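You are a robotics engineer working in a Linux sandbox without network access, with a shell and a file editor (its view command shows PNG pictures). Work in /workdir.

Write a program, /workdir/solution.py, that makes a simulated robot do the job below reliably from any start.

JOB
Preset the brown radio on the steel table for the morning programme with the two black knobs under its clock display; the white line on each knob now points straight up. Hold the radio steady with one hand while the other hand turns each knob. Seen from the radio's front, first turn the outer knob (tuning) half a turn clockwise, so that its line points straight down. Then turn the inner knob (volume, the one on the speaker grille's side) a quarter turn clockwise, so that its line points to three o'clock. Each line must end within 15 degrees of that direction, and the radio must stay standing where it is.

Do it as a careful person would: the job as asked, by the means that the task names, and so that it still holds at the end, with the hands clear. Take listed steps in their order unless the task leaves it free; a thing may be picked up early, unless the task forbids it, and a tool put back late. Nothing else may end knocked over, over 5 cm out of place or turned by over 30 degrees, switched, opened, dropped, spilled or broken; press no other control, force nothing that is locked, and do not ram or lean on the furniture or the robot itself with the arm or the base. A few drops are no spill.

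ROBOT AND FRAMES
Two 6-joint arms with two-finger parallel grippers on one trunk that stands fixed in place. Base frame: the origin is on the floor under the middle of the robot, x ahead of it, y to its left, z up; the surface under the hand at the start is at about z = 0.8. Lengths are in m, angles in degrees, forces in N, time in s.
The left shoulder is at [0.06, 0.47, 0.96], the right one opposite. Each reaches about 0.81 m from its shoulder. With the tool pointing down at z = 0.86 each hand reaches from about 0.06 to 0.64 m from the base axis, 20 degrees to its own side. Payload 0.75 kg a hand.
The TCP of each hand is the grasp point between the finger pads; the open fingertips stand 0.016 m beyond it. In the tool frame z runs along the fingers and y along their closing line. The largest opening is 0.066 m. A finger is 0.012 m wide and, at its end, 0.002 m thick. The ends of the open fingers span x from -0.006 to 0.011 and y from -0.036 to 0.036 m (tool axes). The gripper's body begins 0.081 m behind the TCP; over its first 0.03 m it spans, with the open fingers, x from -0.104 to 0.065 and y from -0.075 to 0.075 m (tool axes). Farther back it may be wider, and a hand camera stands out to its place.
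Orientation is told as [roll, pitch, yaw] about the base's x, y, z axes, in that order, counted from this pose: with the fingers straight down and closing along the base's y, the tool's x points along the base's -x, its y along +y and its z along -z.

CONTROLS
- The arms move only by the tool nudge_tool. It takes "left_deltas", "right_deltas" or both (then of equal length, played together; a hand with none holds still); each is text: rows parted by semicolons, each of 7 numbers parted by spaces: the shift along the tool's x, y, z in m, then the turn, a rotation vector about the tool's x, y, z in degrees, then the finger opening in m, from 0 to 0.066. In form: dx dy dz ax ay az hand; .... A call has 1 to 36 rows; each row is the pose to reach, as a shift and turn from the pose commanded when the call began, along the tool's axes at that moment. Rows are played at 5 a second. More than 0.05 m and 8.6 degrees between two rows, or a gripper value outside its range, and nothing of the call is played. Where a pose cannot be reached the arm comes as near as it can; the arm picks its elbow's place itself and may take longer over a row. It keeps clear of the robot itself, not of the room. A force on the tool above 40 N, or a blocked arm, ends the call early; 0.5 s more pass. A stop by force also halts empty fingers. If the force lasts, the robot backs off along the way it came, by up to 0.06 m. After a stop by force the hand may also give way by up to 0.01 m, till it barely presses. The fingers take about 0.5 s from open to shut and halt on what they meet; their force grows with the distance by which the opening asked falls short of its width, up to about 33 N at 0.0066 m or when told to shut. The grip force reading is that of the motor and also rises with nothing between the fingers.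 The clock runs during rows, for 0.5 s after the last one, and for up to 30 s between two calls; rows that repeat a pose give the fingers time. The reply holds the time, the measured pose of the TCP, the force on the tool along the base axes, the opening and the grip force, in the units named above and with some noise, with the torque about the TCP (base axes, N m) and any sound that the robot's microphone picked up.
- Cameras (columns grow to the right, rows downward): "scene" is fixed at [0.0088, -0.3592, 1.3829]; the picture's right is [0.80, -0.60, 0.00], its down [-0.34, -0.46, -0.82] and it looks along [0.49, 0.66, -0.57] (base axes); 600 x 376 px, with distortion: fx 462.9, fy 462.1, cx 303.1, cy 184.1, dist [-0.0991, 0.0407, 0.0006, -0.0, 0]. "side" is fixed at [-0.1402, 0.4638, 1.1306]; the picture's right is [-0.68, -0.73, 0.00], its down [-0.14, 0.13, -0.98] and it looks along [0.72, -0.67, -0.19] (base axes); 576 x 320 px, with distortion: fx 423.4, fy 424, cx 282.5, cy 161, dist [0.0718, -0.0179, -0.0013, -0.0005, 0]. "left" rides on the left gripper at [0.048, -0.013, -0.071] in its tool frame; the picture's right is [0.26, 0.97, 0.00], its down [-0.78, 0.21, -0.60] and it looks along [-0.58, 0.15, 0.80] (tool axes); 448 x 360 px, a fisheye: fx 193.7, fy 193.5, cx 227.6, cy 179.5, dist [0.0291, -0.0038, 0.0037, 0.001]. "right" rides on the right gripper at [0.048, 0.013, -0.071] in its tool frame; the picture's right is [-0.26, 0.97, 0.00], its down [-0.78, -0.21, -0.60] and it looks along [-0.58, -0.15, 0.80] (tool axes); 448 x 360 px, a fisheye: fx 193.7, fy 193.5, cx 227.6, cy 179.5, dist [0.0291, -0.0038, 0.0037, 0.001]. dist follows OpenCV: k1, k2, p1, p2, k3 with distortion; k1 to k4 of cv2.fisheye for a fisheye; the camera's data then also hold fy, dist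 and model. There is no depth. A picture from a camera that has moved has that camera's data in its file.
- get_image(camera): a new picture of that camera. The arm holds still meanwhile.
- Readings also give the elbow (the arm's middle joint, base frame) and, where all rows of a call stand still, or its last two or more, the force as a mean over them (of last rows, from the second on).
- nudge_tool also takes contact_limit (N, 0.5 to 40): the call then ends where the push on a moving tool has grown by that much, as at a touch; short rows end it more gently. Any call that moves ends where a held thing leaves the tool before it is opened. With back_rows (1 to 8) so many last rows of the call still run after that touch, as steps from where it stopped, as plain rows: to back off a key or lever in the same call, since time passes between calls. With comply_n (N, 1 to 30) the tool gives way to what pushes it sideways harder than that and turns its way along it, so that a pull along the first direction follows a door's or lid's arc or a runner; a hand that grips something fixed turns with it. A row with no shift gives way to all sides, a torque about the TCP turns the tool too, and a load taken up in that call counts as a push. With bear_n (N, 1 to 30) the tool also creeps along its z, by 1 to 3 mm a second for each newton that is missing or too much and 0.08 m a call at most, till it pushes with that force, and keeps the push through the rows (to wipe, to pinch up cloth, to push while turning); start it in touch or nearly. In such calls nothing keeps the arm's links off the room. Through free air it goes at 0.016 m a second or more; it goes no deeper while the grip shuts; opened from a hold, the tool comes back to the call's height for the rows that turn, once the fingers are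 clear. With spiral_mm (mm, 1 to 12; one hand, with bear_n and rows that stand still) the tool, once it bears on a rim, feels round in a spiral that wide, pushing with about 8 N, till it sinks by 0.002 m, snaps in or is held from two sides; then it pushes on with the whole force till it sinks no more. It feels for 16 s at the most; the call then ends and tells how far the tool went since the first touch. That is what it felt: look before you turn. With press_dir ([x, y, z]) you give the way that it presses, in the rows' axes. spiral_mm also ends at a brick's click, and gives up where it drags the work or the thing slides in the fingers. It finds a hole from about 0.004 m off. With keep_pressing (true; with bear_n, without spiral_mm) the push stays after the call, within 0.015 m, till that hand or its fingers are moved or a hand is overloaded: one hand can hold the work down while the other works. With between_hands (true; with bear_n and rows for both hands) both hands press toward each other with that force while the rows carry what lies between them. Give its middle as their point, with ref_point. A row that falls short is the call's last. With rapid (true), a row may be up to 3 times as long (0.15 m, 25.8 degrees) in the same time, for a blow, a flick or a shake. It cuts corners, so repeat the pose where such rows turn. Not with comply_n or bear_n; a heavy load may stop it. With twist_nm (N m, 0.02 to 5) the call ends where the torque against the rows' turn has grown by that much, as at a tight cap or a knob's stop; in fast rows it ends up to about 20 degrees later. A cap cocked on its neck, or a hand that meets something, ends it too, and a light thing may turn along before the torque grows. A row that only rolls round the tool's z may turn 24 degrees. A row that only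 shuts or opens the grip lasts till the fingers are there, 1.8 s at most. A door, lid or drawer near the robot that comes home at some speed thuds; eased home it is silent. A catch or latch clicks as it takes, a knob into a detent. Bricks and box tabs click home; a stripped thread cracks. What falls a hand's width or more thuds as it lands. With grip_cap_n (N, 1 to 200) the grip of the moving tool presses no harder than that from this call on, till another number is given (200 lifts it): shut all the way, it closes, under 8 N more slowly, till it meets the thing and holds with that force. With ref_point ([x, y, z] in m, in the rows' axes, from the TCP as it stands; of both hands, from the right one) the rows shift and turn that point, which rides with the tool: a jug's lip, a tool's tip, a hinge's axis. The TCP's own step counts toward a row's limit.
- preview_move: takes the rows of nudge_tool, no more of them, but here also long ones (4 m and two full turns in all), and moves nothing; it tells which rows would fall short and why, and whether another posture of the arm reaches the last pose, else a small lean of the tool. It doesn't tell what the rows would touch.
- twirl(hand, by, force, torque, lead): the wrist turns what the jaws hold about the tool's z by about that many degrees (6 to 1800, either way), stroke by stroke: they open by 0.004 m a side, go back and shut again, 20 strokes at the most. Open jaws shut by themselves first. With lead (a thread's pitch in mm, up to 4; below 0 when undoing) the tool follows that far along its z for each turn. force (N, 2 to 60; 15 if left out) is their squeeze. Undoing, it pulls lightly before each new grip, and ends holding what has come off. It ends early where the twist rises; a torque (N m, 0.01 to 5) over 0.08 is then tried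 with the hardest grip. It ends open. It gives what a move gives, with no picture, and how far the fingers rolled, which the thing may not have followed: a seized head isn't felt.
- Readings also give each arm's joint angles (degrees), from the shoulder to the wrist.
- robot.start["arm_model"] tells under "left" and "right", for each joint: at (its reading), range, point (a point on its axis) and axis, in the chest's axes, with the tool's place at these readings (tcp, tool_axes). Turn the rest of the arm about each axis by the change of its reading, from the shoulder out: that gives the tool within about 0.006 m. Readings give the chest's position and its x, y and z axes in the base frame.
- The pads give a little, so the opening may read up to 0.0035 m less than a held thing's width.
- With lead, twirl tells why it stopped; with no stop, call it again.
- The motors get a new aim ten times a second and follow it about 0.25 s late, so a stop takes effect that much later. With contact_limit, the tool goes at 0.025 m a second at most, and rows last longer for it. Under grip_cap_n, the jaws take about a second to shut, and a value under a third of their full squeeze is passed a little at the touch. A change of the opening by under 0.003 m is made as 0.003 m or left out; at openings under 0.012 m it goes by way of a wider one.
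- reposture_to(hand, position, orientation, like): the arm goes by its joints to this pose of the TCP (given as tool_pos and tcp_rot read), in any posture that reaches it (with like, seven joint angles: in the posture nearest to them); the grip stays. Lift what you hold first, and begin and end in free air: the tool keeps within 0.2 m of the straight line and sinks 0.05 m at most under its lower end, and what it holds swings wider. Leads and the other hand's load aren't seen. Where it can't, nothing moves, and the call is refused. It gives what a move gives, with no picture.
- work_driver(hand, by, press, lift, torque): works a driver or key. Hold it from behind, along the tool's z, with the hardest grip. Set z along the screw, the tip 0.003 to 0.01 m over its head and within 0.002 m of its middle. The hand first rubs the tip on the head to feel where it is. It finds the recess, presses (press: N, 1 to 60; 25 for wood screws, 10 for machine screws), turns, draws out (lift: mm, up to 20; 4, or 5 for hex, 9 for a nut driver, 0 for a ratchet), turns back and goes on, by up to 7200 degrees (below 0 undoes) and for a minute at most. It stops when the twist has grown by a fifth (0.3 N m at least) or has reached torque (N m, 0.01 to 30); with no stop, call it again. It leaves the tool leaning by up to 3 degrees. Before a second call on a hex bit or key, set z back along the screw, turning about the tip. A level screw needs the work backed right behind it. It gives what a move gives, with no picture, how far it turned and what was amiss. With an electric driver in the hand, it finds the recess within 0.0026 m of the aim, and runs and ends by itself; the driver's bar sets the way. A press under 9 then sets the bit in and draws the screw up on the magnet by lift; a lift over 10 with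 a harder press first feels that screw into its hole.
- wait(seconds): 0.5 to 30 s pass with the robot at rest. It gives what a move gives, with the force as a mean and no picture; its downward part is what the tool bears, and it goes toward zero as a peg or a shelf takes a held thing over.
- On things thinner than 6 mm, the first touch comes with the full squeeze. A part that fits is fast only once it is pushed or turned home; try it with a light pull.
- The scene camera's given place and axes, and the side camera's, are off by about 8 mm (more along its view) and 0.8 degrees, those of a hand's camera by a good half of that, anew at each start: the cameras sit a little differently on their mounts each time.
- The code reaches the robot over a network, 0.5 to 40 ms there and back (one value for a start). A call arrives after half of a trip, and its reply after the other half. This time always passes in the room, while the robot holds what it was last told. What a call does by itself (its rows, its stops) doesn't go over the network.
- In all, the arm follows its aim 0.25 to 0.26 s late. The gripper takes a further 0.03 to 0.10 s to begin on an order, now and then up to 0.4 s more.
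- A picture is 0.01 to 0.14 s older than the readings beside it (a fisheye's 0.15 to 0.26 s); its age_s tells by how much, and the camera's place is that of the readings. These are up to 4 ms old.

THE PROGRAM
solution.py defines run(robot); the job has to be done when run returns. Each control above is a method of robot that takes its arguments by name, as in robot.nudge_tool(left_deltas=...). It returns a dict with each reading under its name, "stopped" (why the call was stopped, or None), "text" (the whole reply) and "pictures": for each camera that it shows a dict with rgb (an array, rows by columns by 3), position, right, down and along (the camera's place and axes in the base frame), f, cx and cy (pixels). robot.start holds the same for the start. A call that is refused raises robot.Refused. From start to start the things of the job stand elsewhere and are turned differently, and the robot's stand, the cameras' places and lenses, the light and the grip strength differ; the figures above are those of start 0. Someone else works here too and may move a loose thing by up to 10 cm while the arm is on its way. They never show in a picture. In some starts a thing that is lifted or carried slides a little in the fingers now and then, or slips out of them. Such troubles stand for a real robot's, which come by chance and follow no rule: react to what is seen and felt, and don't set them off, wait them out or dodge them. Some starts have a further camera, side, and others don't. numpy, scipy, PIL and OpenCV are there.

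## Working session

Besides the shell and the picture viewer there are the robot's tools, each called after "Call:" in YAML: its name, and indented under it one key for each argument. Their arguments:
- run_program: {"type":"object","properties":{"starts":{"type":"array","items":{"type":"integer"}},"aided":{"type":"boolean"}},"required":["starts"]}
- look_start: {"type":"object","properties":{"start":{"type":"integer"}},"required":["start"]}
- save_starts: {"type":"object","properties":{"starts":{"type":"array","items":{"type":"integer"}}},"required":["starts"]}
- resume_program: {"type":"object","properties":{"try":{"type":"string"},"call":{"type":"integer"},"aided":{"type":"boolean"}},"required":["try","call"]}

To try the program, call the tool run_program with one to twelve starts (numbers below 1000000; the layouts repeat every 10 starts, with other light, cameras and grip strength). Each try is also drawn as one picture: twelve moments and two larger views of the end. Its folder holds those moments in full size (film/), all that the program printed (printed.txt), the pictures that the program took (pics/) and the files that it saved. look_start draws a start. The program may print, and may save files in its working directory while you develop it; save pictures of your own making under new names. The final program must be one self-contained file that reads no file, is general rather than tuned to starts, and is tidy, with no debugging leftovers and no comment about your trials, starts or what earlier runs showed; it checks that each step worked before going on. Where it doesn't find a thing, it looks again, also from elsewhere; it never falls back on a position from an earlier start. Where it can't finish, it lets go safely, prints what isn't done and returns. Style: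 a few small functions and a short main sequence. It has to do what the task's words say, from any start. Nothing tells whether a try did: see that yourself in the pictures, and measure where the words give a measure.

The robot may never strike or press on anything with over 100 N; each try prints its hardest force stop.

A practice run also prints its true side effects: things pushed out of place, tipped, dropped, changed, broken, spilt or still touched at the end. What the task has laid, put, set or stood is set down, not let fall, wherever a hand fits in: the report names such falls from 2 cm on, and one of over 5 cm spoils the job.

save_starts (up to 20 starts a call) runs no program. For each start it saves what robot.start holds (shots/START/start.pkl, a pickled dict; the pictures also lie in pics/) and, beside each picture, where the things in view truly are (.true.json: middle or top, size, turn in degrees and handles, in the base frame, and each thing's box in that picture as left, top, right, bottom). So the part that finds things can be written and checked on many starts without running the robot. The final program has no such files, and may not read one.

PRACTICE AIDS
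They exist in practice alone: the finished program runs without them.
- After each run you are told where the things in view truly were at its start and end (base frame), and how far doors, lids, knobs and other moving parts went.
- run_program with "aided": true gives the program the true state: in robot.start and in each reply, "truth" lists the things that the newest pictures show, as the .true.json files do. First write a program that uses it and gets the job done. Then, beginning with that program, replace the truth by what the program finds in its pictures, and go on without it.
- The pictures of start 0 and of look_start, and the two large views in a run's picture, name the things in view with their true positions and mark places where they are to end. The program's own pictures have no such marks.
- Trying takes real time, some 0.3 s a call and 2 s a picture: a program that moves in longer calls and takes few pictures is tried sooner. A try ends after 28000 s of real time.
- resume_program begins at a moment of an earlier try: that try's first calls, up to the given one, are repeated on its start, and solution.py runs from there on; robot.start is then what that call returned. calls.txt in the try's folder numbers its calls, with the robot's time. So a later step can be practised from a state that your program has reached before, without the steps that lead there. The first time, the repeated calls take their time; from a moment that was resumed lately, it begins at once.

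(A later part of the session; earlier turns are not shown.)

Call:
run_program:
  starts: [140,5551,68002,123457,271828,314159,161803,444444,577215,662606,782537,999992]
  aided: false

```text
start 140: the program ran to its end; ended at 151 s after 127 calls; force stops 0; side effects: none; picture: runs/015_start140/film.png
truly, at the start (base frame, m): kitchen radio middle [0.455, 0.066, 0.896], turned -92.0 degrees; kitchen radio tuning knob middle [0.4, -0.032, 0.856], turned to 0.0 degrees (shut 0.0, open 270.0); kitchen radio volume knob middle [0.402, 0.015, 0.856], turned to 0.0 degrees (shut 0.0, open 270.0); dehydrator dial middle [0.505, -0.27, 1.038], turned to -0.0 degrees (shut 0.0, open 100.0); fresh persimmon slice middle [0.335, -0.15, 0.806], turned 90.0 degrees; fresh persimmon slice middle [0.335, -0.225, 0.806], turned 90.0 degrees; fresh persimmon slice middle [0.335, -0.075, 0.806], turned 90.0 degrees; dehydrator door middle [0.524, -0.132, 0.9], turned to 0.0 degrees (shut 0.0, open 100.0); fresh persimmon slice middle [0.335, 0.0, 0.806], turned 90.0 degrees; dried jujube middle [0.375, 0.25, 0.809], turned -140.0 degrees; dried jujube middle [0.379, 0.297, 0.808], turned -155.0 degrees; dried jujube middle [0.375, 0.35, 0.809], turned 180.0 degrees; tea brewer start key middle [0.525, 0.252, 0.827], slid to -0.0 (shut 0.0, open 0.003); brewing jug lid middle [0.645, 0.28, 1.005], turned 90.0 degrees; kitchen tongs middle [0.3, 0.415, 0.815], turned 94.0 degrees; radish end middle [0.365, -0.45, 0.81], turned 90.0 degrees
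truly, at the end (base frame, m): kitchen radio middle [0.459, 0.066, 0.896], turned -94.0 degrees; kitchen radio tuning knob middle [0.401, -0.03, 0.856], turned to 180.0 degrees (shut 0.0, open 270.0); kitchen radio volume knob middle [0.404, 0.017, 0.856], turned to 90.0 degrees (shut 0.0, open 270.0); fresh persimmon slice middle [0.335, 0.0, 0.806], turned 90.0 degrees; fresh persimmon slice middle [0.335, -0.075, 0.806], turned 90.0 degrees; fresh persimmon slice middle [0.335, -0.15, 0.806], turned 90.0 degrees; brewing jug lid middle [0.645, 0.28, 1.005], turned 90.0 degrees; tea brewer start key middle [0.525, 0.252, 0.827], slid to -0.0 (shut 0.0, open 0.003); dried jujube middle [0.375, 0.25, 0.809], turned -140.0 degrees; earthen brewing jug middle [0.645, 0.256, 0.924], turned -90.0 degrees; fresh persimmon slice middle [0.335, -0.225, 0.806], turned 90.0 degrees; dried jujube middle [0.379, 0.297, 0.808], turned -155.0 degrees; dehydrator door middle [0.524, -0.132, 0.9], turned to 0.0 degrees (shut 0.0, open 100.0); dried jujube middle [0.375, 0.35, 0.809], turned 180.0 degrees; herbal tea brewer middle [0.639, 0.28, 0.831], turned -90.0 degrees; kitchen tongs middle [0.3, 0.415, 0.815], turned 94.0 degrees
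truly, parts that move: kitchen radio tuning knob turns from 0 (shut) to 270 (open) degrees: 0 at the start, 0 to 180 on the way, 180 at the end; kitchen radio volume knob turns from 0 (shut) to 270 (open) degrees: 0 at the start, 0 to 90.1 on the way, 90 at the end; dehydrator dial turns from 0 (shut) to 100 (open) degrees: -0 at the start, -0 to -0 on the way, -0 at the end; dehydrator door turns from 0 (shut) to 100 (open) degrees: 0 at the start, 0 to 0 on the way, 0 at the end; tea brewer start key slides from 0 (shut) to 3 (open) mm: -0 at the start, -0 to -0 on the way, -0 at the end
Both knobs are set.

start 5551: the program ran to its end; ended at 150 s after 125 calls; force stops 0; side effects: none; picture: runs/015_start5551/film.png
truly, at the start (base frame, m): kitchen radio middle [0.477, 0.042, 0.896], turned -89.0 degrees; kitchen radio tuning knob middle [0.428, -0.058, 0.856], turned to 0.0 degrees (shut 0.0, open 270.0); kitchen radio volume knob middle [0.427, -0.011, 0.856], turned to 0.0 degrees (shut 0.0, open 270.0); fresh persimmon slice middle [0.385, -0.075, 0.806], turned 90.0 degrees; fresh persimmon slice middle [0.385, -0.15, 0.806], turned 90.0 degrees; fresh persimmon slice middle [0.385, 0.0, 0.806], turned 90.0 degrees; fresh persimmon slice middle [0.385, -0.225, 0.806], turned 90.0 degrees; dehydrator dial middle [0.555, -0.27, 1.038], turned to -0.0 degrees (shut 0.0, open 100.0); dried jujube middle [0.425, 0.25, 0.809], turned -140.0 degrees; dried jujube middle [0.429, 0.297, 0.808], turned -155.0 degrees; dehydrator door middle [0.574, -0.132, 0.9], turned to 0.0 degrees (shut 0.0, open 100.0); dried jujube middle [0.425, 0.35, 0.809], turned 180.0 degrees; kitchen tongs middle [0.35, 0.415, 0.815], turned 94.0 degrees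; tea brewer start key middle [0.575, 0.252, 0.827], slid to -0.0 (shut 0.0, open 0.003); brewing jug lid middle [0.695, 0.28, 1.005], turned 90.0 degrees; earthen brewing jug middle [0.695, 0.256, 0.924], turned -90.0 degrees
truly, at the end (base frame, m): kitchen radio middle [0.48, 0.043, 0.896], turned -89.0 degrees; kitchen radio tuning knob middle [0.429, -0.056, 0.856], turned to 180.0 degrees (shut 0.0, open 270.0); kitchen radio volume knob middle [0.429, -0.009, 0.856], turned to 90.3 degrees (shut 0.0, open 270.0); fresh persimmon slice middle [0.385, 0.0, 0.806], turned 90.0 degrees; fresh persimmon slice middle [0.385, -0.075, 0.806], turned 90.0 degrees; fresh persimmon slice middle [0.385, -0.15, 0.806], turned 90.0 degrees; fresh persimmon slice middle [0.385, -0.225, 0.806], turned 90.0 degrees; dried jujube middle [0.425, 0.25, 0.809], turned -140.0 degrees; brewing jug lid middle [0.695, 0.28, 1.005], turned 90.0 degrees; dried jujube middle [0.429, 0.297, 0.808], turned -155.0 degrees; earthen brewing jug middle [0.695, 0.256, 0.924], turned -90.0 degrees; dehydrator door middle [0.574, -0.132, 0.9], turned to 0.0 degrees (shut 0.0, open 100.0); dried jujube middle [0.425, 0.35, 0.809], turned 180.0 degrees; herbal tea brewer middle [0.689, 0.28, 0.831], turned -90.0 degrees; dehydrator dial middle [0.555, -0.27, 1.038], turned to -0.0 degrees (shut 0.0, open 100.0); kitchen tongs middle [0.35, 0.415, 0.815], turned 94.0 degrees
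truly, parts that move: kitchen radio tuning knob turns from 0 (shut) to 270 (open) degrees: 0 at the start, 0 to 180 on the way, 180 at the end; kitchen radio volume knob turns from 0 (shut) to 270 (open) degrees: 0 at the start, 0 to 90.9 on the way, 90.3 at the end; dehydrator dial turns from 0 (shut) to 100 (open) degrees: -0 at the start, -0 to -0 on the way, -0 at the end; dehydrator door turns from 0 (shut) to 100 (open) degrees: 0 at the start, 0 to 0 on the way, 0 at the end; tea brewer start key slides from 0 (shut) to 3 (open) mm: -0 at the start, -0 to -0 on the way, -0 at the end
Both knobs are set.

start 68002: the program ran to its end; ended at 152 s after 129 calls; force stops 0; side effects: none; picture: runs/015_start68002/film.png
truly, at the start (base frame, m): kitchen radio middle [0.532, -0.023, 0.896], turned -94.0 degrees; kitchen radio tuning knob middle [0.473, -0.118, 0.856], turned to 0.0 degrees (shut 0.0, open 270.0); kitchen radio volume knob middle [0.477, -0.071, 0.856], turned to 0.0 degrees (shut 0.0, open 270.0); fresh persimmon slice middle [0.435, -0.2, 0.806], turned 90.0 degrees; fresh persimmon slice middle [0.435, -0.125, 0.806], turned 90.0 degrees; fresh persimmon slice middle [0.435, -0.275, 0.806], turned 90.0 degrees; fresh persimmon slice middle [0.435, -0.05, 0.806], turned 90.0 degrees; dried jujube middle [0.475, 0.2, 0.809], turned -140.0 degrees; dehydrator door middle [0.624, -0.182, 0.9], turned to 0.0 degrees (shut 0.0, open 100.0); dehydrator dial middle [0.605, -0.32, 1.038], turned to -0.0 degrees (shut 0.0, open 100.0); dried jujube middle [0.479, 0.247, 0.808], turned -155.0 degrees; dried jujube middle [0.475, 0.3, 0.809], turned 180.0 degrees; kitchen tongs middle [0.4, 0.365, 0.815], turned 94.0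 degrees; tea brewer start key middle [0.625, 0.202, 0.827], slid to -0.0 (shut 0.0, open 0.003); radish end middle [0.465, -0.5, 0.81], turned 90.0 degrees; brewing jug lid middle [0.745, 0.23, 1.005], turned 90.0 degrees
truly, at the end (base frame, m): kitchen radio middle [0.533, -0.023, 0.896], turned -95.0 degrees; kitchen radio tuning knob middle [0.474, -0.117, 0.856], turned to 180.0 degrees (shut 0.0, open 270.0); kitchen radio volume knob middle [0.478, -0.071, 0.856], turned to 89.7 degrees (shut 0.0, open 270.0); fresh persimmon slice middle [0.435, -0.05, 0.806], turned 90.0 degrees; fresh persimmon slice middle [0.435, -0.125, 0.806], turned 90.0 degrees; fresh persimmon slice middle [0.435, -0.2, 0.806], turned 90.0 degrees; fresh persimmon slice middle [0.435, -0.275, 0.806], turned 90.0 degrees; dried jujube middle [0.475, 0.2, 0.809], turned -140.0 degrees; tea brewer start key middle [0.625, 0.202, 0.827], slid to -0.0 (shut 0.0, open 0.003); brewing jug lid middle [0.745, 0.23, 1.005], turned 90.0 degrees; dehydrator door middle [0.624, -0.182, 0.9], turned to 0.0 degrees (shut 0.0, open 100.0); dried jujube middle [0.479, 0.247, 0.808], turned -155.0 degrees; earthen brewing jug middle [0.745, 0.206, 0.924], turned -90.0 degrees; dried jujube middle [0.475, 0.3, 0.809], turned 180.0 degrees; herbal tea brewer middle [0.739, 0.23, 0.831], turned -90.0 degrees; dehydrator dial middle [0.605, -0.32, 1.038], turned to -0.0 degrees (shut 0.0, open 100.0)
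truly, parts that move: kitchen radio tuning knob turns from 0 (shut) to 270 (open) degrees: 0 at the start, 0 to 180 on the way, 180 at the end; kitchen radio volume knob turns from 0 (shut) to 270 (open) degrees: 0 at the start, 0 to 93.6 on the way, 89.7 at the end; dehydrator door turns from 0 (shut) to 100 (open) degrees: 0 at the start, 0 to 0 on the way, 0 at the end; dehydrator dial turns from 0 (shut) to 100 (open) degrees: -0 at the start, -0 to -0 on the way, -0 at the end; tea brewer start key slides from 0 (shut) to 3 (open) mm: -0 at the start, -0 to -0 on the way, -0 at the end
Both knobs are set.

start 123457: the program ran to its end; ended at 147 s after 114 calls; force stops 0; side effects: none; picture: runs/015_start123457/film.png
truly, at the start (base frame, m): kitchen radio middle [0.54, 0.11, 0.896], turned -86.0 degrees; kitchen radio tuning knob middle [0.496, 0.008, 0.856], turned to 0.0 degrees (shut 0.0, open 270.0); kitchen radio volume knob middle [0.492, 0.055, 0.856], turned to 0.0 degrees (shut 0.0, open 270.0); fresh persimmon slice middle [0.435, -0.1, 0.806], turned 90.0 degrees; fresh persimmon slice middle [0.435, -0.175, 0.806], turned 90.0 degrees; fresh persimmon slice middle [0.435, -0.025, 0.806], turned 90.0 degrees; dehydrator dial middle [0.605, -0.22, 1.038], turned to -0.0 degrees (shut 0.0, open 100.0); fresh persimmon slice middle [0.435, 0.05, 0.806], turned 90.0 degrees; dehydrator door middle [0.624, -0.082, 0.9], turned to 0.0 degrees (shut 0.0, open 100.0); dried jujube middle [0.475, 0.3, 0.809], turned -140.0 degrees; dried jujube middle [0.479, 0.347, 0.808], turned -155.0 degrees; radish end middle [0.465, -0.4, 0.81], turned 90.0 degrees; dried jujube middle [0.475, 0.4, 0.809], turned -180.0 degrees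; kitchen tongs middle [0.4, 0.465, 0.815], turned 94.0 degrees; tea brewer start key middle [0.625, 0.302, 0.827], slid to -0.0 (shut 0.0, open 0.003)
truly, at the end (base frame, m): kitchen radio middle [0.541, 0.11, 0.896], turned -86.0 degrees; kitchen radio tuning knob middle [0.496, 0.009, 0.856], turned to 180.0 degrees (shut 0.0, open 270.0); kitchen radio volume knob middle [0.493, 0.055, 0.856], turned to 90.3 degrees (shut 0.0, open 270.0); fresh persimmon slice middle [0.435, 0.05, 0.806], turned 90.0 degrees; fresh persimmon slice middle [0.435, -0.025, 0.806], turned 90.0 degrees; fresh persimmon slice middle [0.435, -0.1, 0.806], turned 90.0 degrees; fresh persimmon slice middle [0.435, -0.175, 0.806], turned 90.0 degrees; dried jujube middle [0.475, 0.3, 0.809], turned -140.0 degrees; tea brewer start key middle [0.625, 0.302, 0.827], slid to -0.0 (shut 0.0, open 0.003); brewing jug lid middle [0.745, 0.33, 1.005], turned 90.0 degrees; dried jujube middle [0.479, 0.347, 0.808], turned -155.0 degrees; earthen brewing jug middle [0.745, 0.306, 0.924], turned -90.0 degrees; dehydrator door middle [0.624, -0.082, 0.9], turned to 0.0 degrees (shut 0.0, open 100.0); dried jujube middle [0.475, 0.4, 0.809], turned -180.0 degrees; herbal tea brewer middle [0.738, 0.33, 0.831], turned -90.0 degrees; dehydrator dial middle [0.605, -0.22, 1.038], turned to -0.0 degrees (shut 0.0, open 100.0)
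truly, parts that move: kitchen radio tuning knob turns from 0 (shut) to 270 (open) degrees: 0 at the start, 0 to 180 on the way, 180 at the end; kitchen radio volume knob turns from 0 (shut) to 270 (open) degrees: 0 at the start, 0 to 90.9 on the way, 90.3 at the end; dehydrator dial turns from 0 (shut) to 100 (open) degrees: -0 at the start, -0 to -0 on the way, -0 at the end; dehydrator door turns from 0 (shut) to 100 (open) degrees: 0 at the start, 0 to 0 on the way, 0 at the end; tea brewer start key slides from 0 (shut) to 3 (open) mm: -0 at the start, -0 to -0 on the way, -0 at the end
Both knobs are set.

start 271828: the program ran to its end; ended at 153 s after 125 calls; force stops 0; side effects: none; picture: runs/015_start271828/film.png
truly, at the start (base frame, m): kitchen radio middle [0.506, 0.111, 0.896], turned -89.0 degrees; kitchen radio tuning knob middle [0.457, 0.012, 0.856], turned to 0.0 degrees (shut 0.0, open 270.0); kitchen radio volume knob middle [0.456, 0.058, 0.856], turned to 0.0 degrees (shut 0.0, open 270.0); dried jujube middle [0.425, 0.25, 0.809], turned -140.0 degrees; dried jujube middle [0.429, 0.297, 0.808], turned -155.0 degrees; fresh persimmon slice middle [0.385, -0.075, 0.806], turned 90.0 degrees; fresh persimmon slice middle [0.385, 0.0, 0.806], turned 90.0 degrees; dried jujube middle [0.425, 0.35, 0.809], turned -180.0 degrees; fresh persimmon slice middle [0.385, -0.15, 0.806], turned 90.0 degrees; tea brewer start key middle [0.575, 0.252, 0.827], slid to -0.0 (shut 0.0, open 0.003); kitchen tongs middle [0.35, 0.415, 0.815], turned 94.0 degrees; fresh persimmon slice middle [0.385, -0.225, 0.806], turned 90.0 degrees; brewing jug lid middle [0.695, 0.28, 1.005], turned 90.0 degrees; dehydrator door middle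 [0.574, -0.132, 0.9], turned to 0.0 degrees (shut 0.0, open 100.0); earthen brewing jug middle [0.695, 0.256, 0.924], turned -90.0 degrees; dehydrator dial middle [0.555, -0.27, 1.038], turned to -0.0 degrees (shut 0.0, open 100.0)
truly, at the end (base frame, m): kitchen radio middle [0.507, 0.112, 0.896], turned -89.0 degrees; kitchen radio tuning knob middle [0.457, 0.012, 0.856], turned to 180.0 degrees (shut 0.0, open 270.0); kitchen radio volume knob middle [0.456, 0.059, 0.856], turned to 90.0 degrees (shut 0.0, open 270.0); fresh persimmon slice middle [0.385, 0.0, 0.806], turned 90.0 degrees; fresh persimmon slice middle [0.385, -0.075, 0.806], turned 90.0 degrees; brewing jug lid middle [0.695, 0.28, 1.005], turned 90.0 degrees; fresh persimmon slice middle [0.385, -0.15, 0.806], turned 90.0 degrees; tea brewer start key middle [0.575, 0.252, 0.827], slid to -0.0 (shut 0.0, open 0.003); dried jujube middle [0.425, 0.25, 0.809], turned -140.0 degrees; earthen brewing jug middle [0.695, 0.256, 0.924], turned -90.0 degrees; dried jujube middle [0.429, 0.297, 0.808], turned -155.0 degrees; dried jujube middle [0.425, 0.35, 0.809], turned -180.0 degrees; fresh persimmon slice middle [0.385, -0.225, 0.806], turned 90.0 degrees; herbal tea brewer middle [0.688, 0.28, 0.831], turned -90.0 degrees; dehydrator door middle [0.574, -0.132, 0.9], turned to 0.0 degrees (shut 0.0, open 100.0); kitchen tongs middle [0.35, 0.415, 0.815], turned 94.0 degrees
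truly, parts that move: kitchen radio tuning knob turns from 0 (shut) to 270 (open) degrees: 0 at the start, 0 to 180 on the way, 180 at the end; kitchen radio volume knob turns from 0 (shut) to 270 (open) degrees: 0 at the start, 0 to 90 on the way, 90 at the end; tea brewer start key slides from 0 (shut) to 3 (open) mm: -0 at the start, -0 to -0 on the way, -0 at the end; dehydrator door turns from 0 (shut) to 100 (open) degrees: 0 at the start, 0 to 0 on the way, 0 at the end; dehydrator dial turns from 0 (shut) to 100 (open) degrees: -0 at the start, -0 to -0 on the way, -0 at the end
Both knobs are set.

start 314159: the program ran to its end; ended at 159 s after 135 calls; force stops 0; side effects: none; picture: runs/015_start314159/film.png
truly, at the start (base frame, m): kitchen radio middle [0.494, 0.13, 0.896], turned -85.0 degrees; kitchen radio tuning knob middle [0.451, 0.027, 0.856], turned to 0.0 degrees (shut 0.0, open 270.0); kitchen radio volume knob middle [0.447, 0.074, 0.856], turned to 0.0 degrees (shut 0.0, open 270.0); fresh persimmon slice middle [0.385, -0.025, 0.806], turned 90.0 degrees; fresh persimmon slice middle [0.385, -0.1, 0.806], turned 90.0 degrees; fresh persimmon slice middle [0.385, 0.05, 0.806], turned 90.0 degrees; fresh persimmon slice middle [0.385, -0.175, 0.806], turned 90.0 degrees; dehydrator door middle [0.574, -0.082, 0.9], turned to 0.0 degrees (shut 0.0, open 100.0); dried jujube middle [0.425, 0.3, 0.809], turned -140.0 degrees; dehydrator dial middle [0.555, -0.22, 1.038], turned to -0.0 degrees (shut 0.0, open 100.0); dried jujube middle [0.429, 0.347, 0.808], turned -155.0 degrees; dried jujube middle [0.425, 0.4, 0.809], turned 180.0 degrees; kitchen tongs middle [0.35, 0.465, 0.815], turned 94.0 degrees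; tea brewer start key middle [0.575, 0.302, 0.827], slid to -0.0 (shut 0.0, open 0.003); brewing jug lid middle [0.695, 0.33, 1.005], turned 90.0 degrees; earthen brewing jug middle [0.695, 0.306, 0.924], turned -90.0 degrees
truly, at the end (base frame, m): kitchen radio middle [0.497, 0.131, 0.896], turned -87.0 degrees; kitchen radio tuning knob middle [0.451, 0.029, 0.856], turned to 180.0 degrees (shut 0.0, open 270.0); kitchen radio volume knob middle [0.448, 0.076, 0.856], turned to 90.2 degrees (shut 0.0, open 270.0); fresh persimmon slice middle [0.385, 0.05, 0.806], turned 90.0 degrees; fresh persimmon slice middle [0.385, -0.025, 0.806], turned 90.0 degrees; fresh persimmon slice middle [0.385, -0.1, 0.806], turned 90.0 degrees; dried jujube middle [0.425, 0.3, 0.809], turned -140.0 degrees; brewing jug lid middle [0.695, 0.33, 1.005], turned 90.0 degrees; tea brewer start key middle [0.575, 0.302, 0.827], slid to -0.0 (shut 0.0, open 0.003); fresh persimmon slice middle [0.385, -0.175, 0.806], turned 90.0 degrees; dried jujube middle [0.429, 0.347, 0.808], turned -155.0 degrees; earthen brewing jug middle [0.695, 0.306, 0.924], turned -90.0 degrees; dehydrator door middle [0.574, -0.082, 0.9], turned to 0.0 degrees (shut 0.0, open 100.0); dried jujube middle [0.425, 0.4, 0.809], turned 180.0 degrees; herbal tea brewer middle [0.689, 0.33, 0.831], turned -90.0 degrees; kitchen tongs middle [0.35, 0.465, 0.815], turned 94.0 degrees
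truly, parts that move: kitchen radio tuning knob turns from 0 (shut) to 270 (open) degrees: 0 at the start, 0 to 180.1 on the way, 180 at the end; kitchen radio volume knob turns from 0 (shut) to 270 (open) degrees: 0 at the start, 0 to 90.4 on the way, 90.2 at the end; dehydrator door turns from 0 (shut) to 100 (open) degrees: 0 at the start, 0 to 0 on the way, 0 at the end; dehydrator dial turns from 0 (shut) to 100 (open) degrees: -0 at the start, -0 to -0 on the way, -0 at the end; tea brewer start key slides from 0 (shut) to 3 (open) mm: -0 at the start, -0 to -0 on the way, -0 at the end
Both knobs are set.

start 161803: the program ran to its end; ended at 145 s after 112 calls; force stops 0; side effects: none; picture: runs/015_start161803/film.png
truly, at the start (base frame, m): kitchen radio middle [0.569, 0.035, 0.896], turned -91.0 degrees; kitchen radio tuning knob middle [0.515, -0.063, 0.856], turned to 0.0 degrees (shut 0.0, open 270.0); kitchen radio volume knob middle [0.516, -0.016, 0.856], turned to 0.0 degrees (shut 0.0, open 270.0); fresh persimmon slice middle [0.435, -0.175, 0.806], turned 90.0 degrees; roasted sesame cup middle [0.455, 0.65, 0.83], turned 90.0 degrees; dehydrator dial middle [0.605, -0.22, 1.038], turned to -0.0 degrees (shut 0.0, open 100.0); fresh persimmon slice middle [0.435, -0.1, 0.806], turned 90.0 degrees; soaked soybean cup middle [0.435, 0.86, 0.833], turned 90.0 degrees; fresh persimmon slice middle [0.435, -0.025, 0.806], turned 90.0 degrees; oil press screw middle [0.617, 0.67, 0.94], turned to -0.0 degrees (shut 0.0, open 360.0); dehydrator door middle [0.624, -0.082, 0.9], turned to 0.0 degrees (shut 0.0, open 100.0); radish end middle [0.465, -0.4, 0.81], turned 90.0 degrees; kitchen tongs middle [0.4, 0.465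, 0.815], turned 94.0 degrees; fresh persimmon slice middle [0.435, 0.05, 0.806], turned 90.0 degrees; radish end middle [0.465, -0.47, 0.81], turned 130.0 degrees; oil glass middle [0.685, 0.67, 0.842], turned 90.0 degrees
truly, at the end (base frame, m): kitchen radio middle [0.57, 0.037, 0.896], turned -91.0 degrees; kitchen radio tuning knob middle [0.517, -0.06, 0.856], turned to 180.0 degrees (shut 0.0, open 270.0); kitchen radio volume knob middle [0.518, -0.013, 0.856], turned to 90.2 degrees (shut 0.0, open 270.0); fresh persimmon slice middle [0.435, -0.025, 0.806], turned 90.0 degrees; fresh persimmon slice middle [0.435, -0.1, 0.806], turned 90.0 degrees; fresh persimmon slice middle [0.435, 0.05, 0.806], turned 90.0 degrees; fresh persimmon slice middle [0.435, -0.175, 0.806], turned 90.0 degrees; dehydrator door middle [0.624, -0.082, 0.9], turned to 0.0 degrees (shut 0.0, open 100.0); brewing jug lid middle [0.745, 0.33, 1.005], turned 90.0 degrees; tea brewer start key middle [0.625, 0.302, 0.827], slid to -0.0 (shut 0.0, open 0.003); dried jujube middle [0.475, 0.3, 0.809], turned -140.0 degrees; dehydrator dial middle [0.605, -0.22, 1.038], turned to -0.0 degrees (shut 0.0, open 100.0); earthen brewing jug middle [0.745, 0.306, 0.924], turned -90.0 degrees; dried jujube middle [0.479, 0.347, 0.808], turned -155.0 degrees; herbal tea brewer middle [0.739, 0.33, 0.831], turned -90.0 degrees; dried jujube middle [0.475, 0.4, 0.809], turned 180.0 degrees
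truly, parts that move: kitchen radio tuning knob turns from 0 (shut) to 270 (open) degrees: 0 at the start, 0 to 180.2 on the way, 180 at the end; kitchen radio volume knob turns from 0 (shut) to 270 (open) degrees: 0 at the start, 0 to 90.5 on the way, 90.2 at the end; dehydrator dial turns from 0 (shut) to 100 (open) degrees: -0 at the start, -0 to -0 on the way, -0 at the end; oil press screw turns from 0 (shut) to 360 (open) degrees: -0 at the start, -0 to -0 on the way, -0 at the end; dehydrator door turns from 0 (shut) to 100 (open) degrees: 0 at the start, 0 to 0 on the way, 0 at the end; tea brewer start key slides from 0 (shut) to 3 (open) mm: -0 at the start, -0 to -0 on the way, -0 at the end
Both knobs are set.

start 444444: the program ran to its end; ended at 173 s after 155 calls; force stops 0; side effects: none; picture: runs/015_start444444/film.png
truly, at the start (base frame, m): kitchen radio middle [0.539, 0.094, 0.896], turned -97.0 degrees; kitchen radio tuning knob middle [0.476, 0.002, 0.856], turned to 0.0 degrees (shut 0.0, open 270.0); kitchen radio volume knob middle [0.482, 0.048, 0.856], turned to 0.0 degrees (shut 0.0, open 270.0); fresh persimmon slice middle [0.435, -0.1, 0.806], turned 90.0 degrees; fresh persimmon slice middle [0.435, -0.175, 0.806], turned 90.0 degrees; fresh persimmon slice middle [0.435, -0.025, 0.806], turned 90.0 degrees; dehydrator dial middle [0.605, -0.22, 1.038], turned to -0.0 degrees (shut 0.0, open 100.0); fresh persimmon slice middle [0.435, 0.05, 0.806], turned 90.0 degrees; dehydrator door middle [0.624, -0.082, 0.9], turned to 0.0 degrees (shut 0.0, open 100.0); dried jujube middle [0.475, 0.3, 0.809], turned -140.0 degrees; dried jujube middle [0.479, 0.347, 0.808], turned -155.0 degrees; radish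 end middle [0.465, -0.4, 0.81], turned 90.0 degrees; dried jujube middle [0.475, 0.4, 0.809], turned 180.0 degrees; kitchen tongs middle [0.4, 0.465, 0.815], turned 94.0 degrees; radish end middle [0.465, -0.47, 0.81], turned 130.0 degrees; tea brewer start key middle [0.625, 0.302, 0.827], slid to -0.0 (shut 0.0, open 0.003)
truly, at the end (base frame, m): kitchen radio middle [0.539, 0.093, 0.896], turned -97.0 degrees; kitchen radio tuning knob middle [0.476, 0.002, 0.856], turned to 180.0 degrees (shut 0.0, open 270.0); kitchen radio volume knob middle [0.482, 0.048, 0.856], turned to 89.8 degrees (shut 0.0, open 270.0); fresh persimmon slice middle [0.435, 0.05, 0.806], turned 90.0 degrees; fresh persimmon slice middle [0.435, -0.025, 0.806], turned 90.0 degrees; fresh persimmon slice middle [0.435, -0.1, 0.806], turned 90.0 degrees; dried jujube middle [0.475, 0.3, 0.809], turned -140.0 degrees; brewing jug lid middle [0.745, 0.33, 1.005], turned 90.0 degrees; tea brewer start key middle [0.625, 0.302, 0.827], slid to -0.0 (shut 0.0, open 0.003); fresh persimmon slice middle [0.435, -0.175, 0.806], turned 90.0 degrees; earthen brewing jug middle [0.745, 0.306, 0.924], turned -90.0 degrees; dried jujube middle [0.479, 0.347, 0.808], turned -155.0 degrees; dehydrator door middle [0.624, -0.082, 0.9], turned to 0.0 degrees (shut 0.0, open 100.0); dried jujube middle [0.475, 0.4, 0.809], turned 180.0 degrees; herbal tea brewer middle [0.739, 0.33, 0.831], turned -90.0 degrees; kitchen tongs middle [0.4, 0.465, 0.815], turned 94.0 degrees
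truly, parts that move: kitchen radio tuning knob turns from 0 (shut) to 270 (open) degrees: 0 at the start, 0 to 180 on the way, 180 at the end; kitchen radio volume knob turns from 0 (shut) to 270 (open) degrees: 0 at the start, 0 to 89.8 on the way, 89.8 at the end; dehydrator dial turns from 0 (shut) to 100 (open) degrees: -0 at the start, -0 to -0 on the way, -0 at the end; dehydrator door turns from 0 (shut) to 100 (open) degrees: 0 at the start, 0 to 0 on the way, 0 at the end; tea brewer start key slides from 0 (shut) to 3 (open) mm: -0 at the start, -0 to -0 on the way, -0 at the end
Both knobs are set.

start 577215: the program ran to its end; ended at 148 s after 125 calls; force stops 0; side effects: none; picture: runs/015_start577215/film.png
truly, at the start (base frame, m): kitchen radio middle [0.505, 0.076, 0.896], turned -93.0 degrees; kitchen radio tuning knob middle [0.449, -0.02, 0.856], turned to 0.0 degrees (shut 0.0, open 270.0); kitchen radio volume knob middle [0.451, 0.027, 0.856], turned to 0.0 degrees (shut 0.0, open 270.0); fresh persimmon slice middle [0.385, -0.075, 0.806], turned 90.0 degrees; fresh persimmon slice middle [0.385, -0.15, 0.806], turned 90.0 degrees; fresh persimmon slice middle [0.385, 0.0, 0.806], turned 90.0 degrees; fresh persimmon slice middle [0.385, -0.225, 0.806], turned 90.0 degrees; dehydrator door middle [0.574, -0.132, 0.9], turned to 0.0 degrees (shut 0.0, open 100.0); dried jujube middle [0.425, 0.25, 0.809], turned -140.0 degrees; dried jujube middle [0.429, 0.297, 0.808], turned -155.0 degrees; dehydrator dial middle [0.555, -0.27, 1.038], turned to -0.0 degrees (shut 0.0, open 100.0); dried jujube middle [0.425, 0.35, 0.809], turned 180.0 degrees; kitchen tongs middle [0.35, 0.415, 0.815], turned 94.0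 degrees; tea brewer start key middle [0.575, 0.252, 0.827], slid to -0.0 (shut 0.0, open 0.003); brewing jug lid middle [0.695, 0.28, 1.005], turned 90.0 degrees; earthen brewing jug middle [0.695, 0.256, 0.924], turned -90.0 degrees
truly, at the end (base frame, m): kitchen radio middle [0.506, 0.073, 0.896], turned -95.0 degrees; kitchen radio tuning knob middle [0.446, -0.021, 0.856], turned to 180.0 degrees (shut 0.0, open 270.0); kitchen radio volume knob middle [0.45, 0.026, 0.856], turned to 89.8 degrees (shut 0.0, open 270.0); fresh persimmon slice middle [0.385, 0.0, 0.806], turned 90.0 degrees; fresh persimmon slice middle [0.385, -0.075, 0.806], turned 90.0 degrees; fresh persimmon slice middle [0.385, -0.15, 0.806], turned 90.0 degrees; brewing jug lid middle [0.695, 0.28, 1.005], turned 90.0 degrees; tea brewer start key middle [0.575, 0.252, 0.827], slid to -0.0 (shut 0.0, open 0.003); dried jujube middle [0.425, 0.25, 0.809], turned -140.0 degrees; earthen brewing jug middle [0.695, 0.256, 0.924], turned -90.0 degrees; dried jujube middle [0.429, 0.297, 0.808], turned -155.0 degrees; fresh persimmon slice middle [0.385, -0.225, 0.806], turned 90.0 degrees; dried jujube middle [0.425, 0.35, 0.809], turned 180.0 degrees; dehydrator door middle [0.574, -0.132, 0.9], turned to 0.0 degrees (shut 0.0, open 100.0); herbal tea brewer middle [0.689, 0.28, 0.831], turned -90.0 degrees; kitchen tongs middle [0.35, 0.415, 0.815], turned 94.0 degrees
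truly, parts that move: kitchen radio tuning knob turns from 0 (shut) to 270 (open) degrees: 0 at the start, 0 to 180.5 on the way, 180 at the end; kitchen radio volume knob turns from 0 (shut) to 270 (open) degrees: 0 at the start, 0 to 89.8 on the way, 89.8 at the end; dehydrator door turns from 0 (shut) to 100 (open) degrees: 0 at the start, 0 to 0 on the way, 0 at the end; dehydrator dial turns from 0 (shut) to 100 (open) degrees: -0 at the start, -0 to -0 on the way, -0 at the end; tea brewer start key slides from 0 (shut) to 3 (open) mm: -0 at the start, -0 to -0 on the way, -0 at the end
Both knobs are set.

start 662606: the program ran to its end; ended at 146 s after 117 calls; force stops 0; side effects: none; picture: runs/015_start662606/film.png
truly, at the start (base frame, m): kitchen radio middle [0.486, 0.019, 0.896], turned -91.0 degrees; kitchen radio tuning knob middle [0.432, -0.079, 0.856], turned to 0.0 degrees (shut 0.0, open 270.0); kitchen radio volume knob middle [0.433, -0.032, 0.856], turned to 0.0 degrees (shut 0.0, open 270.0); dried jujube middle [0.425, 0.2, 0.809], turned -140.0 degrees; fresh persimmon slice middle [0.385, -0.05, 0.806], turned 90.0 degrees; dried jujube middle [0.429, 0.247, 0.808], turned -155.0 degrees; fresh persimmon slice middle [0.385, -0.125, 0.806], turned 90.0 degrees; dried jujube middle [0.425, 0.3, 0.809], turned 180.0 degrees; dehydrator dial middle [0.555, -0.32, 1.038], turned to -0.0 degrees (shut 0.0, open 100.0); tea brewer start key middle [0.575, 0.202, 0.827], slid to -0.0 (shut 0.0, open 0.003); fresh persimmon slice middle [0.385, -0.2, 0.806], turned 90.0 degrees; kitchen tongs middle [0.35, 0.365, 0.815], turned 94.0 degrees; fresh persimmon slice middle [0.385, -0.275, 0.806], turned 90.0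 degrees; dehydrator door middle [0.574, -0.182, 0.9], turned to 0.0 degrees (shut 0.0, open 100.0); brewing jug lid middle [0.695, 0.23, 1.005], turned 90.0 degrees; earthen brewing jug middle [0.695, 0.206, 0.924], turned -90.0 degrees
truly, at the end (base frame, m): kitchen radio middle [0.487, 0.019, 0.896], turned -92.0 degrees; kitchen radio tuning knob middle [0.432, -0.078, 0.856], turned to 180.0 degrees (shut 0.0, open 270.0); kitchen radio volume knob middle [0.434, -0.031, 0.856], turned to 90.4 degrees (shut 0.0, open 270.0); fresh persimmon slice middle [0.385, -0.05, 0.806], turned 90.0 degrees; fresh persimmon slice middle [0.385, -0.125, 0.806], turned 90.0 degrees; fresh persimmon slice middle [0.385, -0.2, 0.806], turned 90.0 degrees; dried jujube middle [0.425, 0.2, 0.809], turned -140.0 degrees; brewing jug lid middle [0.695, 0.23, 1.005], turned 90.0 degrees; dried jujube middle [0.429, 0.247, 0.808], turned -155.0 degrees; fresh persimmon slice middle [0.385, -0.275, 0.806], turned 90.0 degrees; earthen brewing jug middle [0.695, 0.206, 0.924], turned -90.0 degrees; dried jujube middle [0.425, 0.3, 0.809], turned 180.0 degrees; dehydrator door middle [0.574, -0.182, 0.9], turned to 0.0 degrees (shut 0.0, open 100.0); herbal tea brewer middle [0.689, 0.23, 0.831], turned -90.0 degrees; kitchen tongs middle [0.35, 0.365, 0.815], turned 94.0 degrees; dehydrator dial middle [0.555, -0.32, 1.038], turned to -0.0 degrees (shut 0.0, open 100.0)
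truly, parts that move: kitchen radio tuning knob turns from 0 (shut) to 270 (open) degrees: 0 at the start, 0 to 181.2 on the way, 180 at the end; kitchen radio volume knob turns from 0 (shut) to 270 (open) degrees: 0 at the start, 0 to 90.7 on the way, 90.4 at the end; dehydrator dial turns from 0 (shut) to 100 (open) degrees: -0 at the start, -0 to -0 on the way, -0 at the end; tea brewer start key slides from 0 (shut) to 3 (open) mm: -0 at the start, -0 to -0 on the way, -0 at the end; dehydrator door turns from 0 (shut) to 100 (open) degrees: 0 at the start, 0 to 0 on the way, 0 at the end
Both knobs are set.

start 782537: the program ran to its end; ended at 152 s after 123 calls; force stops 0; side effects: none; picture: runs/015_start782537/film.png
truly, at the start (base frame, m): kitchen radio middle [0.54, 0.11, 0.896], turned -86.0 degrees; kitchen radio tuning knob middle [0.496, 0.008, 0.856], turned to 0.0 degrees (shut 0.0, open 270.0); kitchen radio volume knob middle [0.492, 0.054, 0.856], turned to 0.0 degrees (shut 0.0, open 270.0); fresh persimmon slice middle [0.435, -0.1, 0.806], turned 90.0 degrees; fresh persimmon slice middle [0.435, -0.175, 0.806], turned 90.0 degrees; fresh persimmon slice middle [0.435, -0.025, 0.806], turned 90.0 degrees; dehydrator dial middle [0.605, -0.22, 1.038], turned to -0.0 degrees (shut 0.0, open 100.0); fresh persimmon slice middle [0.435, 0.05, 0.806], turned 90.0 degrees; soaked soybean cup middle [0.435, 0.86, 0.833], turned 90.0 degrees; roasted sesame cup middle [0.455, 0.65, 0.83], turned 90.0 degrees; dehydrator door middle [0.624, -0.082, 0.9], turned to 0.0 degrees (shut 0.0, open 100.0); oil press screw middle [0.617, 0.67, 0.94], turned to -0.0 degrees (shut 0.0, open 360.0); radish end middle [0.465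, -0.4, 0.81], turned 90.0 degrees; kitchen tongs middle [0.4, 0.465, 0.815], turned 94.0 degrees; soy milk bowl middle [0.515, 1.03, 0.828], turned 90.0 degrees; radish end middle [0.465, -0.47, 0.81], turned 130.0 degrees
truly, at the end (base frame, m): kitchen radio middle [0.541, 0.11, 0.896], turned -87.0 degrees; kitchen radio tuning knob middle [0.496, 0.008, 0.856], turned to 180.0 degrees (shut 0.0, open 270.0); kitchen radio volume knob middle [0.493, 0.055, 0.856], turned to 90.0 degrees (shut 0.0, open 270.0); fresh persimmon slice middle [0.435, 0.05, 0.806], turned 90.0 degrees; fresh persimmon slice middle [0.435, -0.025, 0.806], turned 90.0 degrees; fresh persimmon slice middle [0.435, -0.1, 0.806], turned 90.0 degrees; fresh persimmon slice middle [0.435, -0.175, 0.806], turned 90.0 degrees; dried jujube middle [0.475, 0.3, 0.809], turned -140.0 degrees; tea brewer start key middle [0.625, 0.302, 0.827], slid to -0.0 (shut 0.0, open 0.003); brewing jug lid middle [0.745, 0.33, 1.005], turned 90.0 degrees; dried jujube middle [0.479, 0.347, 0.808], turned -155.0 degrees; earthen brewing jug middle [0.745, 0.306, 0.924], turned -90.0 degrees; dehydrator door middle [0.624, -0.082, 0.9], turned to 0.0 degrees (shut 0.0, open 100.0); dried jujube middle [0.475, 0.4, 0.809], turned 180.0 degrees; herbal tea brewer middle [0.739, 0.33, 0.831], turned -90.0 degrees; dehydrator dial middle [0.605, -0.22, 1.038], turned to -0.0 degrees (shut 0.0, open 100.0)
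truly, parts that move: kitchen radio tuning knob turns from 0 (shut) to 270 (open) degrees: 0 at the start, 0 to 180.1 on the way, 180 at the end; kitchen radio volume knob turns from 0 (shut) to 270 (open) degrees: 0 at the start, 0 to 91.4 on the way, 90 at the end; dehydrator dial turns from 0 (shut) to 100 (open) degrees: -0 at the start, -0 to -0 on the way, -0 at the end; dehydrator door turns from 0 (shut) to 100 (open) degrees: 0 at the start, 0 to 0 on the way, 0 at the end; oil press screw turns from 0 (shut) to 360 (open) degrees: -0 at the start, -0 to -0 on the way, -0 at the end; tea brewer start key slides from 0 (shut) to 3 (open) mm: -0 at the start, -0 to -0 on the way, -0 at the end
Both knobs are set.

start 999992: the program ran to its end; ended at 157 s after 139 calls; force stops 0; side effects: none; picture: runs/015_start999992/film.png
truly, at the start (base frame, m): kitchen radio middle [0.532, -0.023, 0.896], turned -94.0 degrees; kitchen radio tuning knob middle [0.473, -0.117, 0.856], turned to 0.0 degrees (shut 0.0, open 270.0); kitchen radio volume knob middle [0.477, -0.071, 0.856], turned to 0.0 degrees (shut 0.0, open 270.0); fresh persimmon slice middle [0.435, -0.2, 0.806], turned 90.0 degrees; fresh persimmon slice middle [0.435, -0.275, 0.806], turned 90.0 degrees; fresh persimmon slice middle [0.435, -0.125, 0.806], turned 90.0 degrees; dehydrator dial middle [0.605, -0.32, 1.038], turned to -0.0 degrees (shut 0.0, open 100.0); dried jujube middle [0.475, 0.2, 0.809], turned -140.0 degrees; fresh persimmon slice middle [0.435, -0.05, 0.806], turned 90.0 degrees; dried jujube middle [0.479, 0.247, 0.808], turned -155.0 degrees; dehydrator door middle [0.624, -0.182, 0.9], turned to 0.0 degrees (shut 0.0, open 100.0); dried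 jujube middle [0.475, 0.3, 0.809], turned -180.0 degrees; kitchen tongs middle [0.4, 0.365, 0.815], turned 94.0 degrees; tea brewer start key middle [0.625, 0.202, 0.827], slid to -0.0 (shut 0.0, open 0.003); radish end middle [0.465, -0.5, 0.81], turned 90.0 degrees; radish end middle [0.465, -0.57, 0.81], turned 130.0 degrees
truly, at the end (base frame, m): kitchen radio middle [0.533, -0.022, 0.896], turned -94.0 degrees; kitchen radio tuning knob middle [0.474, -0.117, 0.856], turned to 180.0 degrees (shut 0.0, open 270.0); kitchen radio volume knob middle [0.477, -0.07, 0.856], turned to 89.7 degrees (shut 0.0, open 270.0); fresh persimmon slice middle [0.435, -0.05, 0.806], turned 90.0 degrees; fresh persimmon slice middle [0.435, -0.125, 0.806], turned 90.0 degrees; fresh persimmon slice middle [0.435, -0.2, 0.806], turned 90.0 degrees; fresh persimmon slice middle [0.435, -0.275, 0.806], turned 90.0 degrees; dried jujube middle [0.475, 0.2, 0.809], turned -140.0 degrees; tea brewer start key middle [0.625, 0.202, 0.827], slid to -0.0 (shut 0.0, open 0.003); brewing jug lid middle [0.745, 0.23, 1.005], turned 90.0 degrees; dehydrator door middle [0.624, -0.182, 0.9], turned to 0.0 degrees (shut 0.0, open 100.0); dried jujube middle [0.479, 0.247, 0.808], turned -155.0 degrees; earthen brewing jug middle [0.745, 0.206, 0.924], turned -90.0 degrees; dried jujube middle [0.475, 0.3, 0.809], turned -180.0 degrees; herbal tea brewer middle [0.738, 0.23, 0.831], turned -90.0 degrees; dehydrator dial middle [0.605, -0.32, 1.038], turned to -0.0 degrees (shut 0.0, open 100.0)
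truly, parts that move: kitchen radio tuning knob turns from 0 (shut) to 270 (open) degrees: 0 at the start, 0 to 180 on the way, 180 at the end; kitchen radio volume knob turns from 0 (shut) to 270 (open) degrees: 0 at the start, 0 to 94.1 on the way, 89.7 at the end; dehydrator dial turns from 0 (shut) to 100 (open) degrees: -0 at the start, -0 to -0 on the way, -0 at the end; dehydrator door turns from 0 (shut) to 100 (open) degrees: 0 at the start, 0 to 0 on the way, 0 at the end; tea brewer start key slides from 0 (shut) to 3 (open) mm: -0 at the start, -0 to -0 on the way, -0 at the end
Both knobs are set.
```

```bash
cd /workdir && md5sum solution.py runs/01[345]_*/solution.py | awk '{print $1}' | sort | uniq -c; cat runs/01[345]_*/printed.txt | sort | uniq -c; grep -nE 'open\(|pickle|truth|note\(|start [0-9]' solution.py; python - <<'EOF'
import glob, cv2, numpy as np
fs=sorted(glob.glob('runs/015_start999992/pics/*_right.png'))
fs=[fs[i] for i in np.linspace(len(fs)*0.3,len(fs)-1,15).astype(int)]
tiles=[]
for f in fs:
    im=cv2.imread(f)[::-1,::-1]
    t=im[60:330,90:360].copy()
    cv2.putText(t,f.split('/')[-1][:3],(4,16),0,0.55,(0,255,255),2)
    tiles.append(t)
cv2.imwrite('v/order.png',np.vstack([np.hstack(tiles[i:i+5]) for i in range(0,15,5)]))
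EOF
```

```text
     35 121223345edab13d756b67602c82c8cd
     34 Both knobs are set.
```

View /workdir/v/order.png

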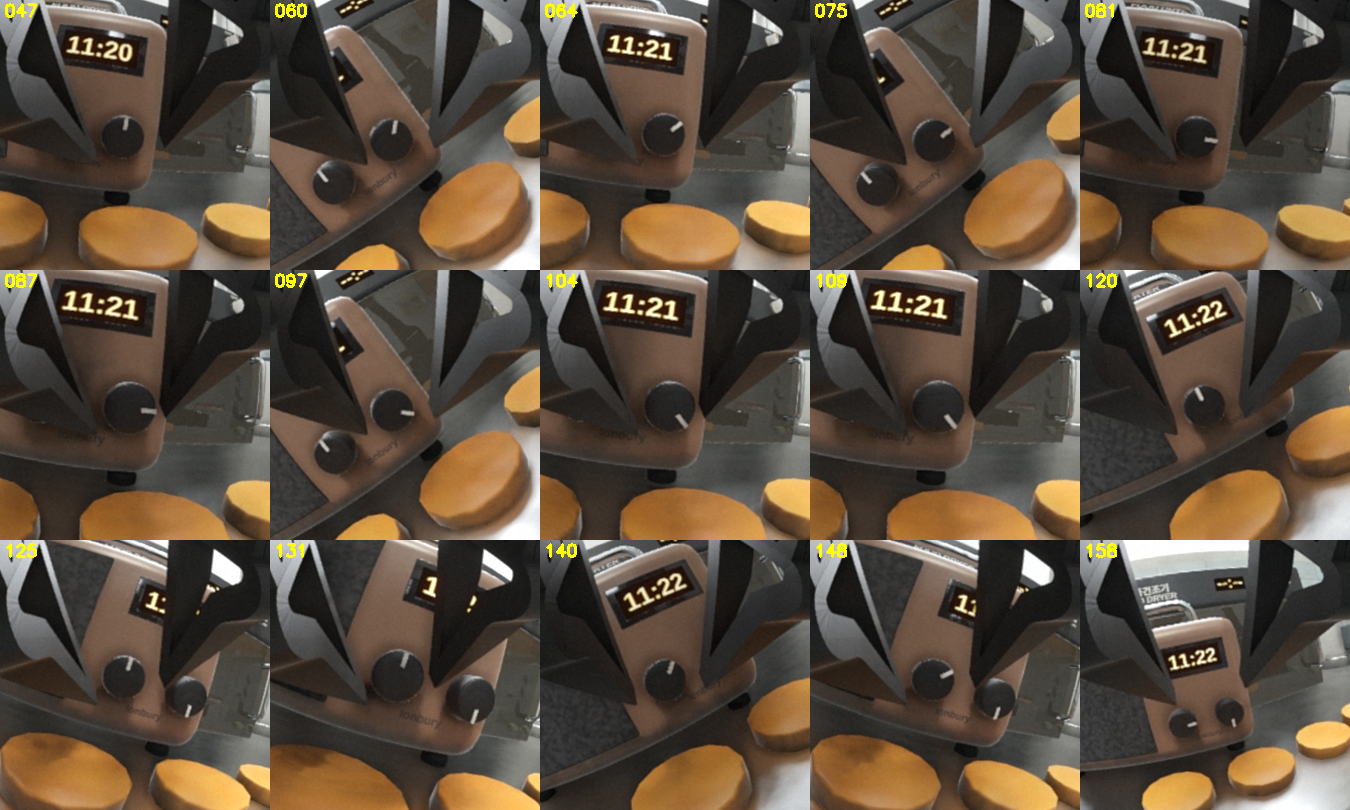

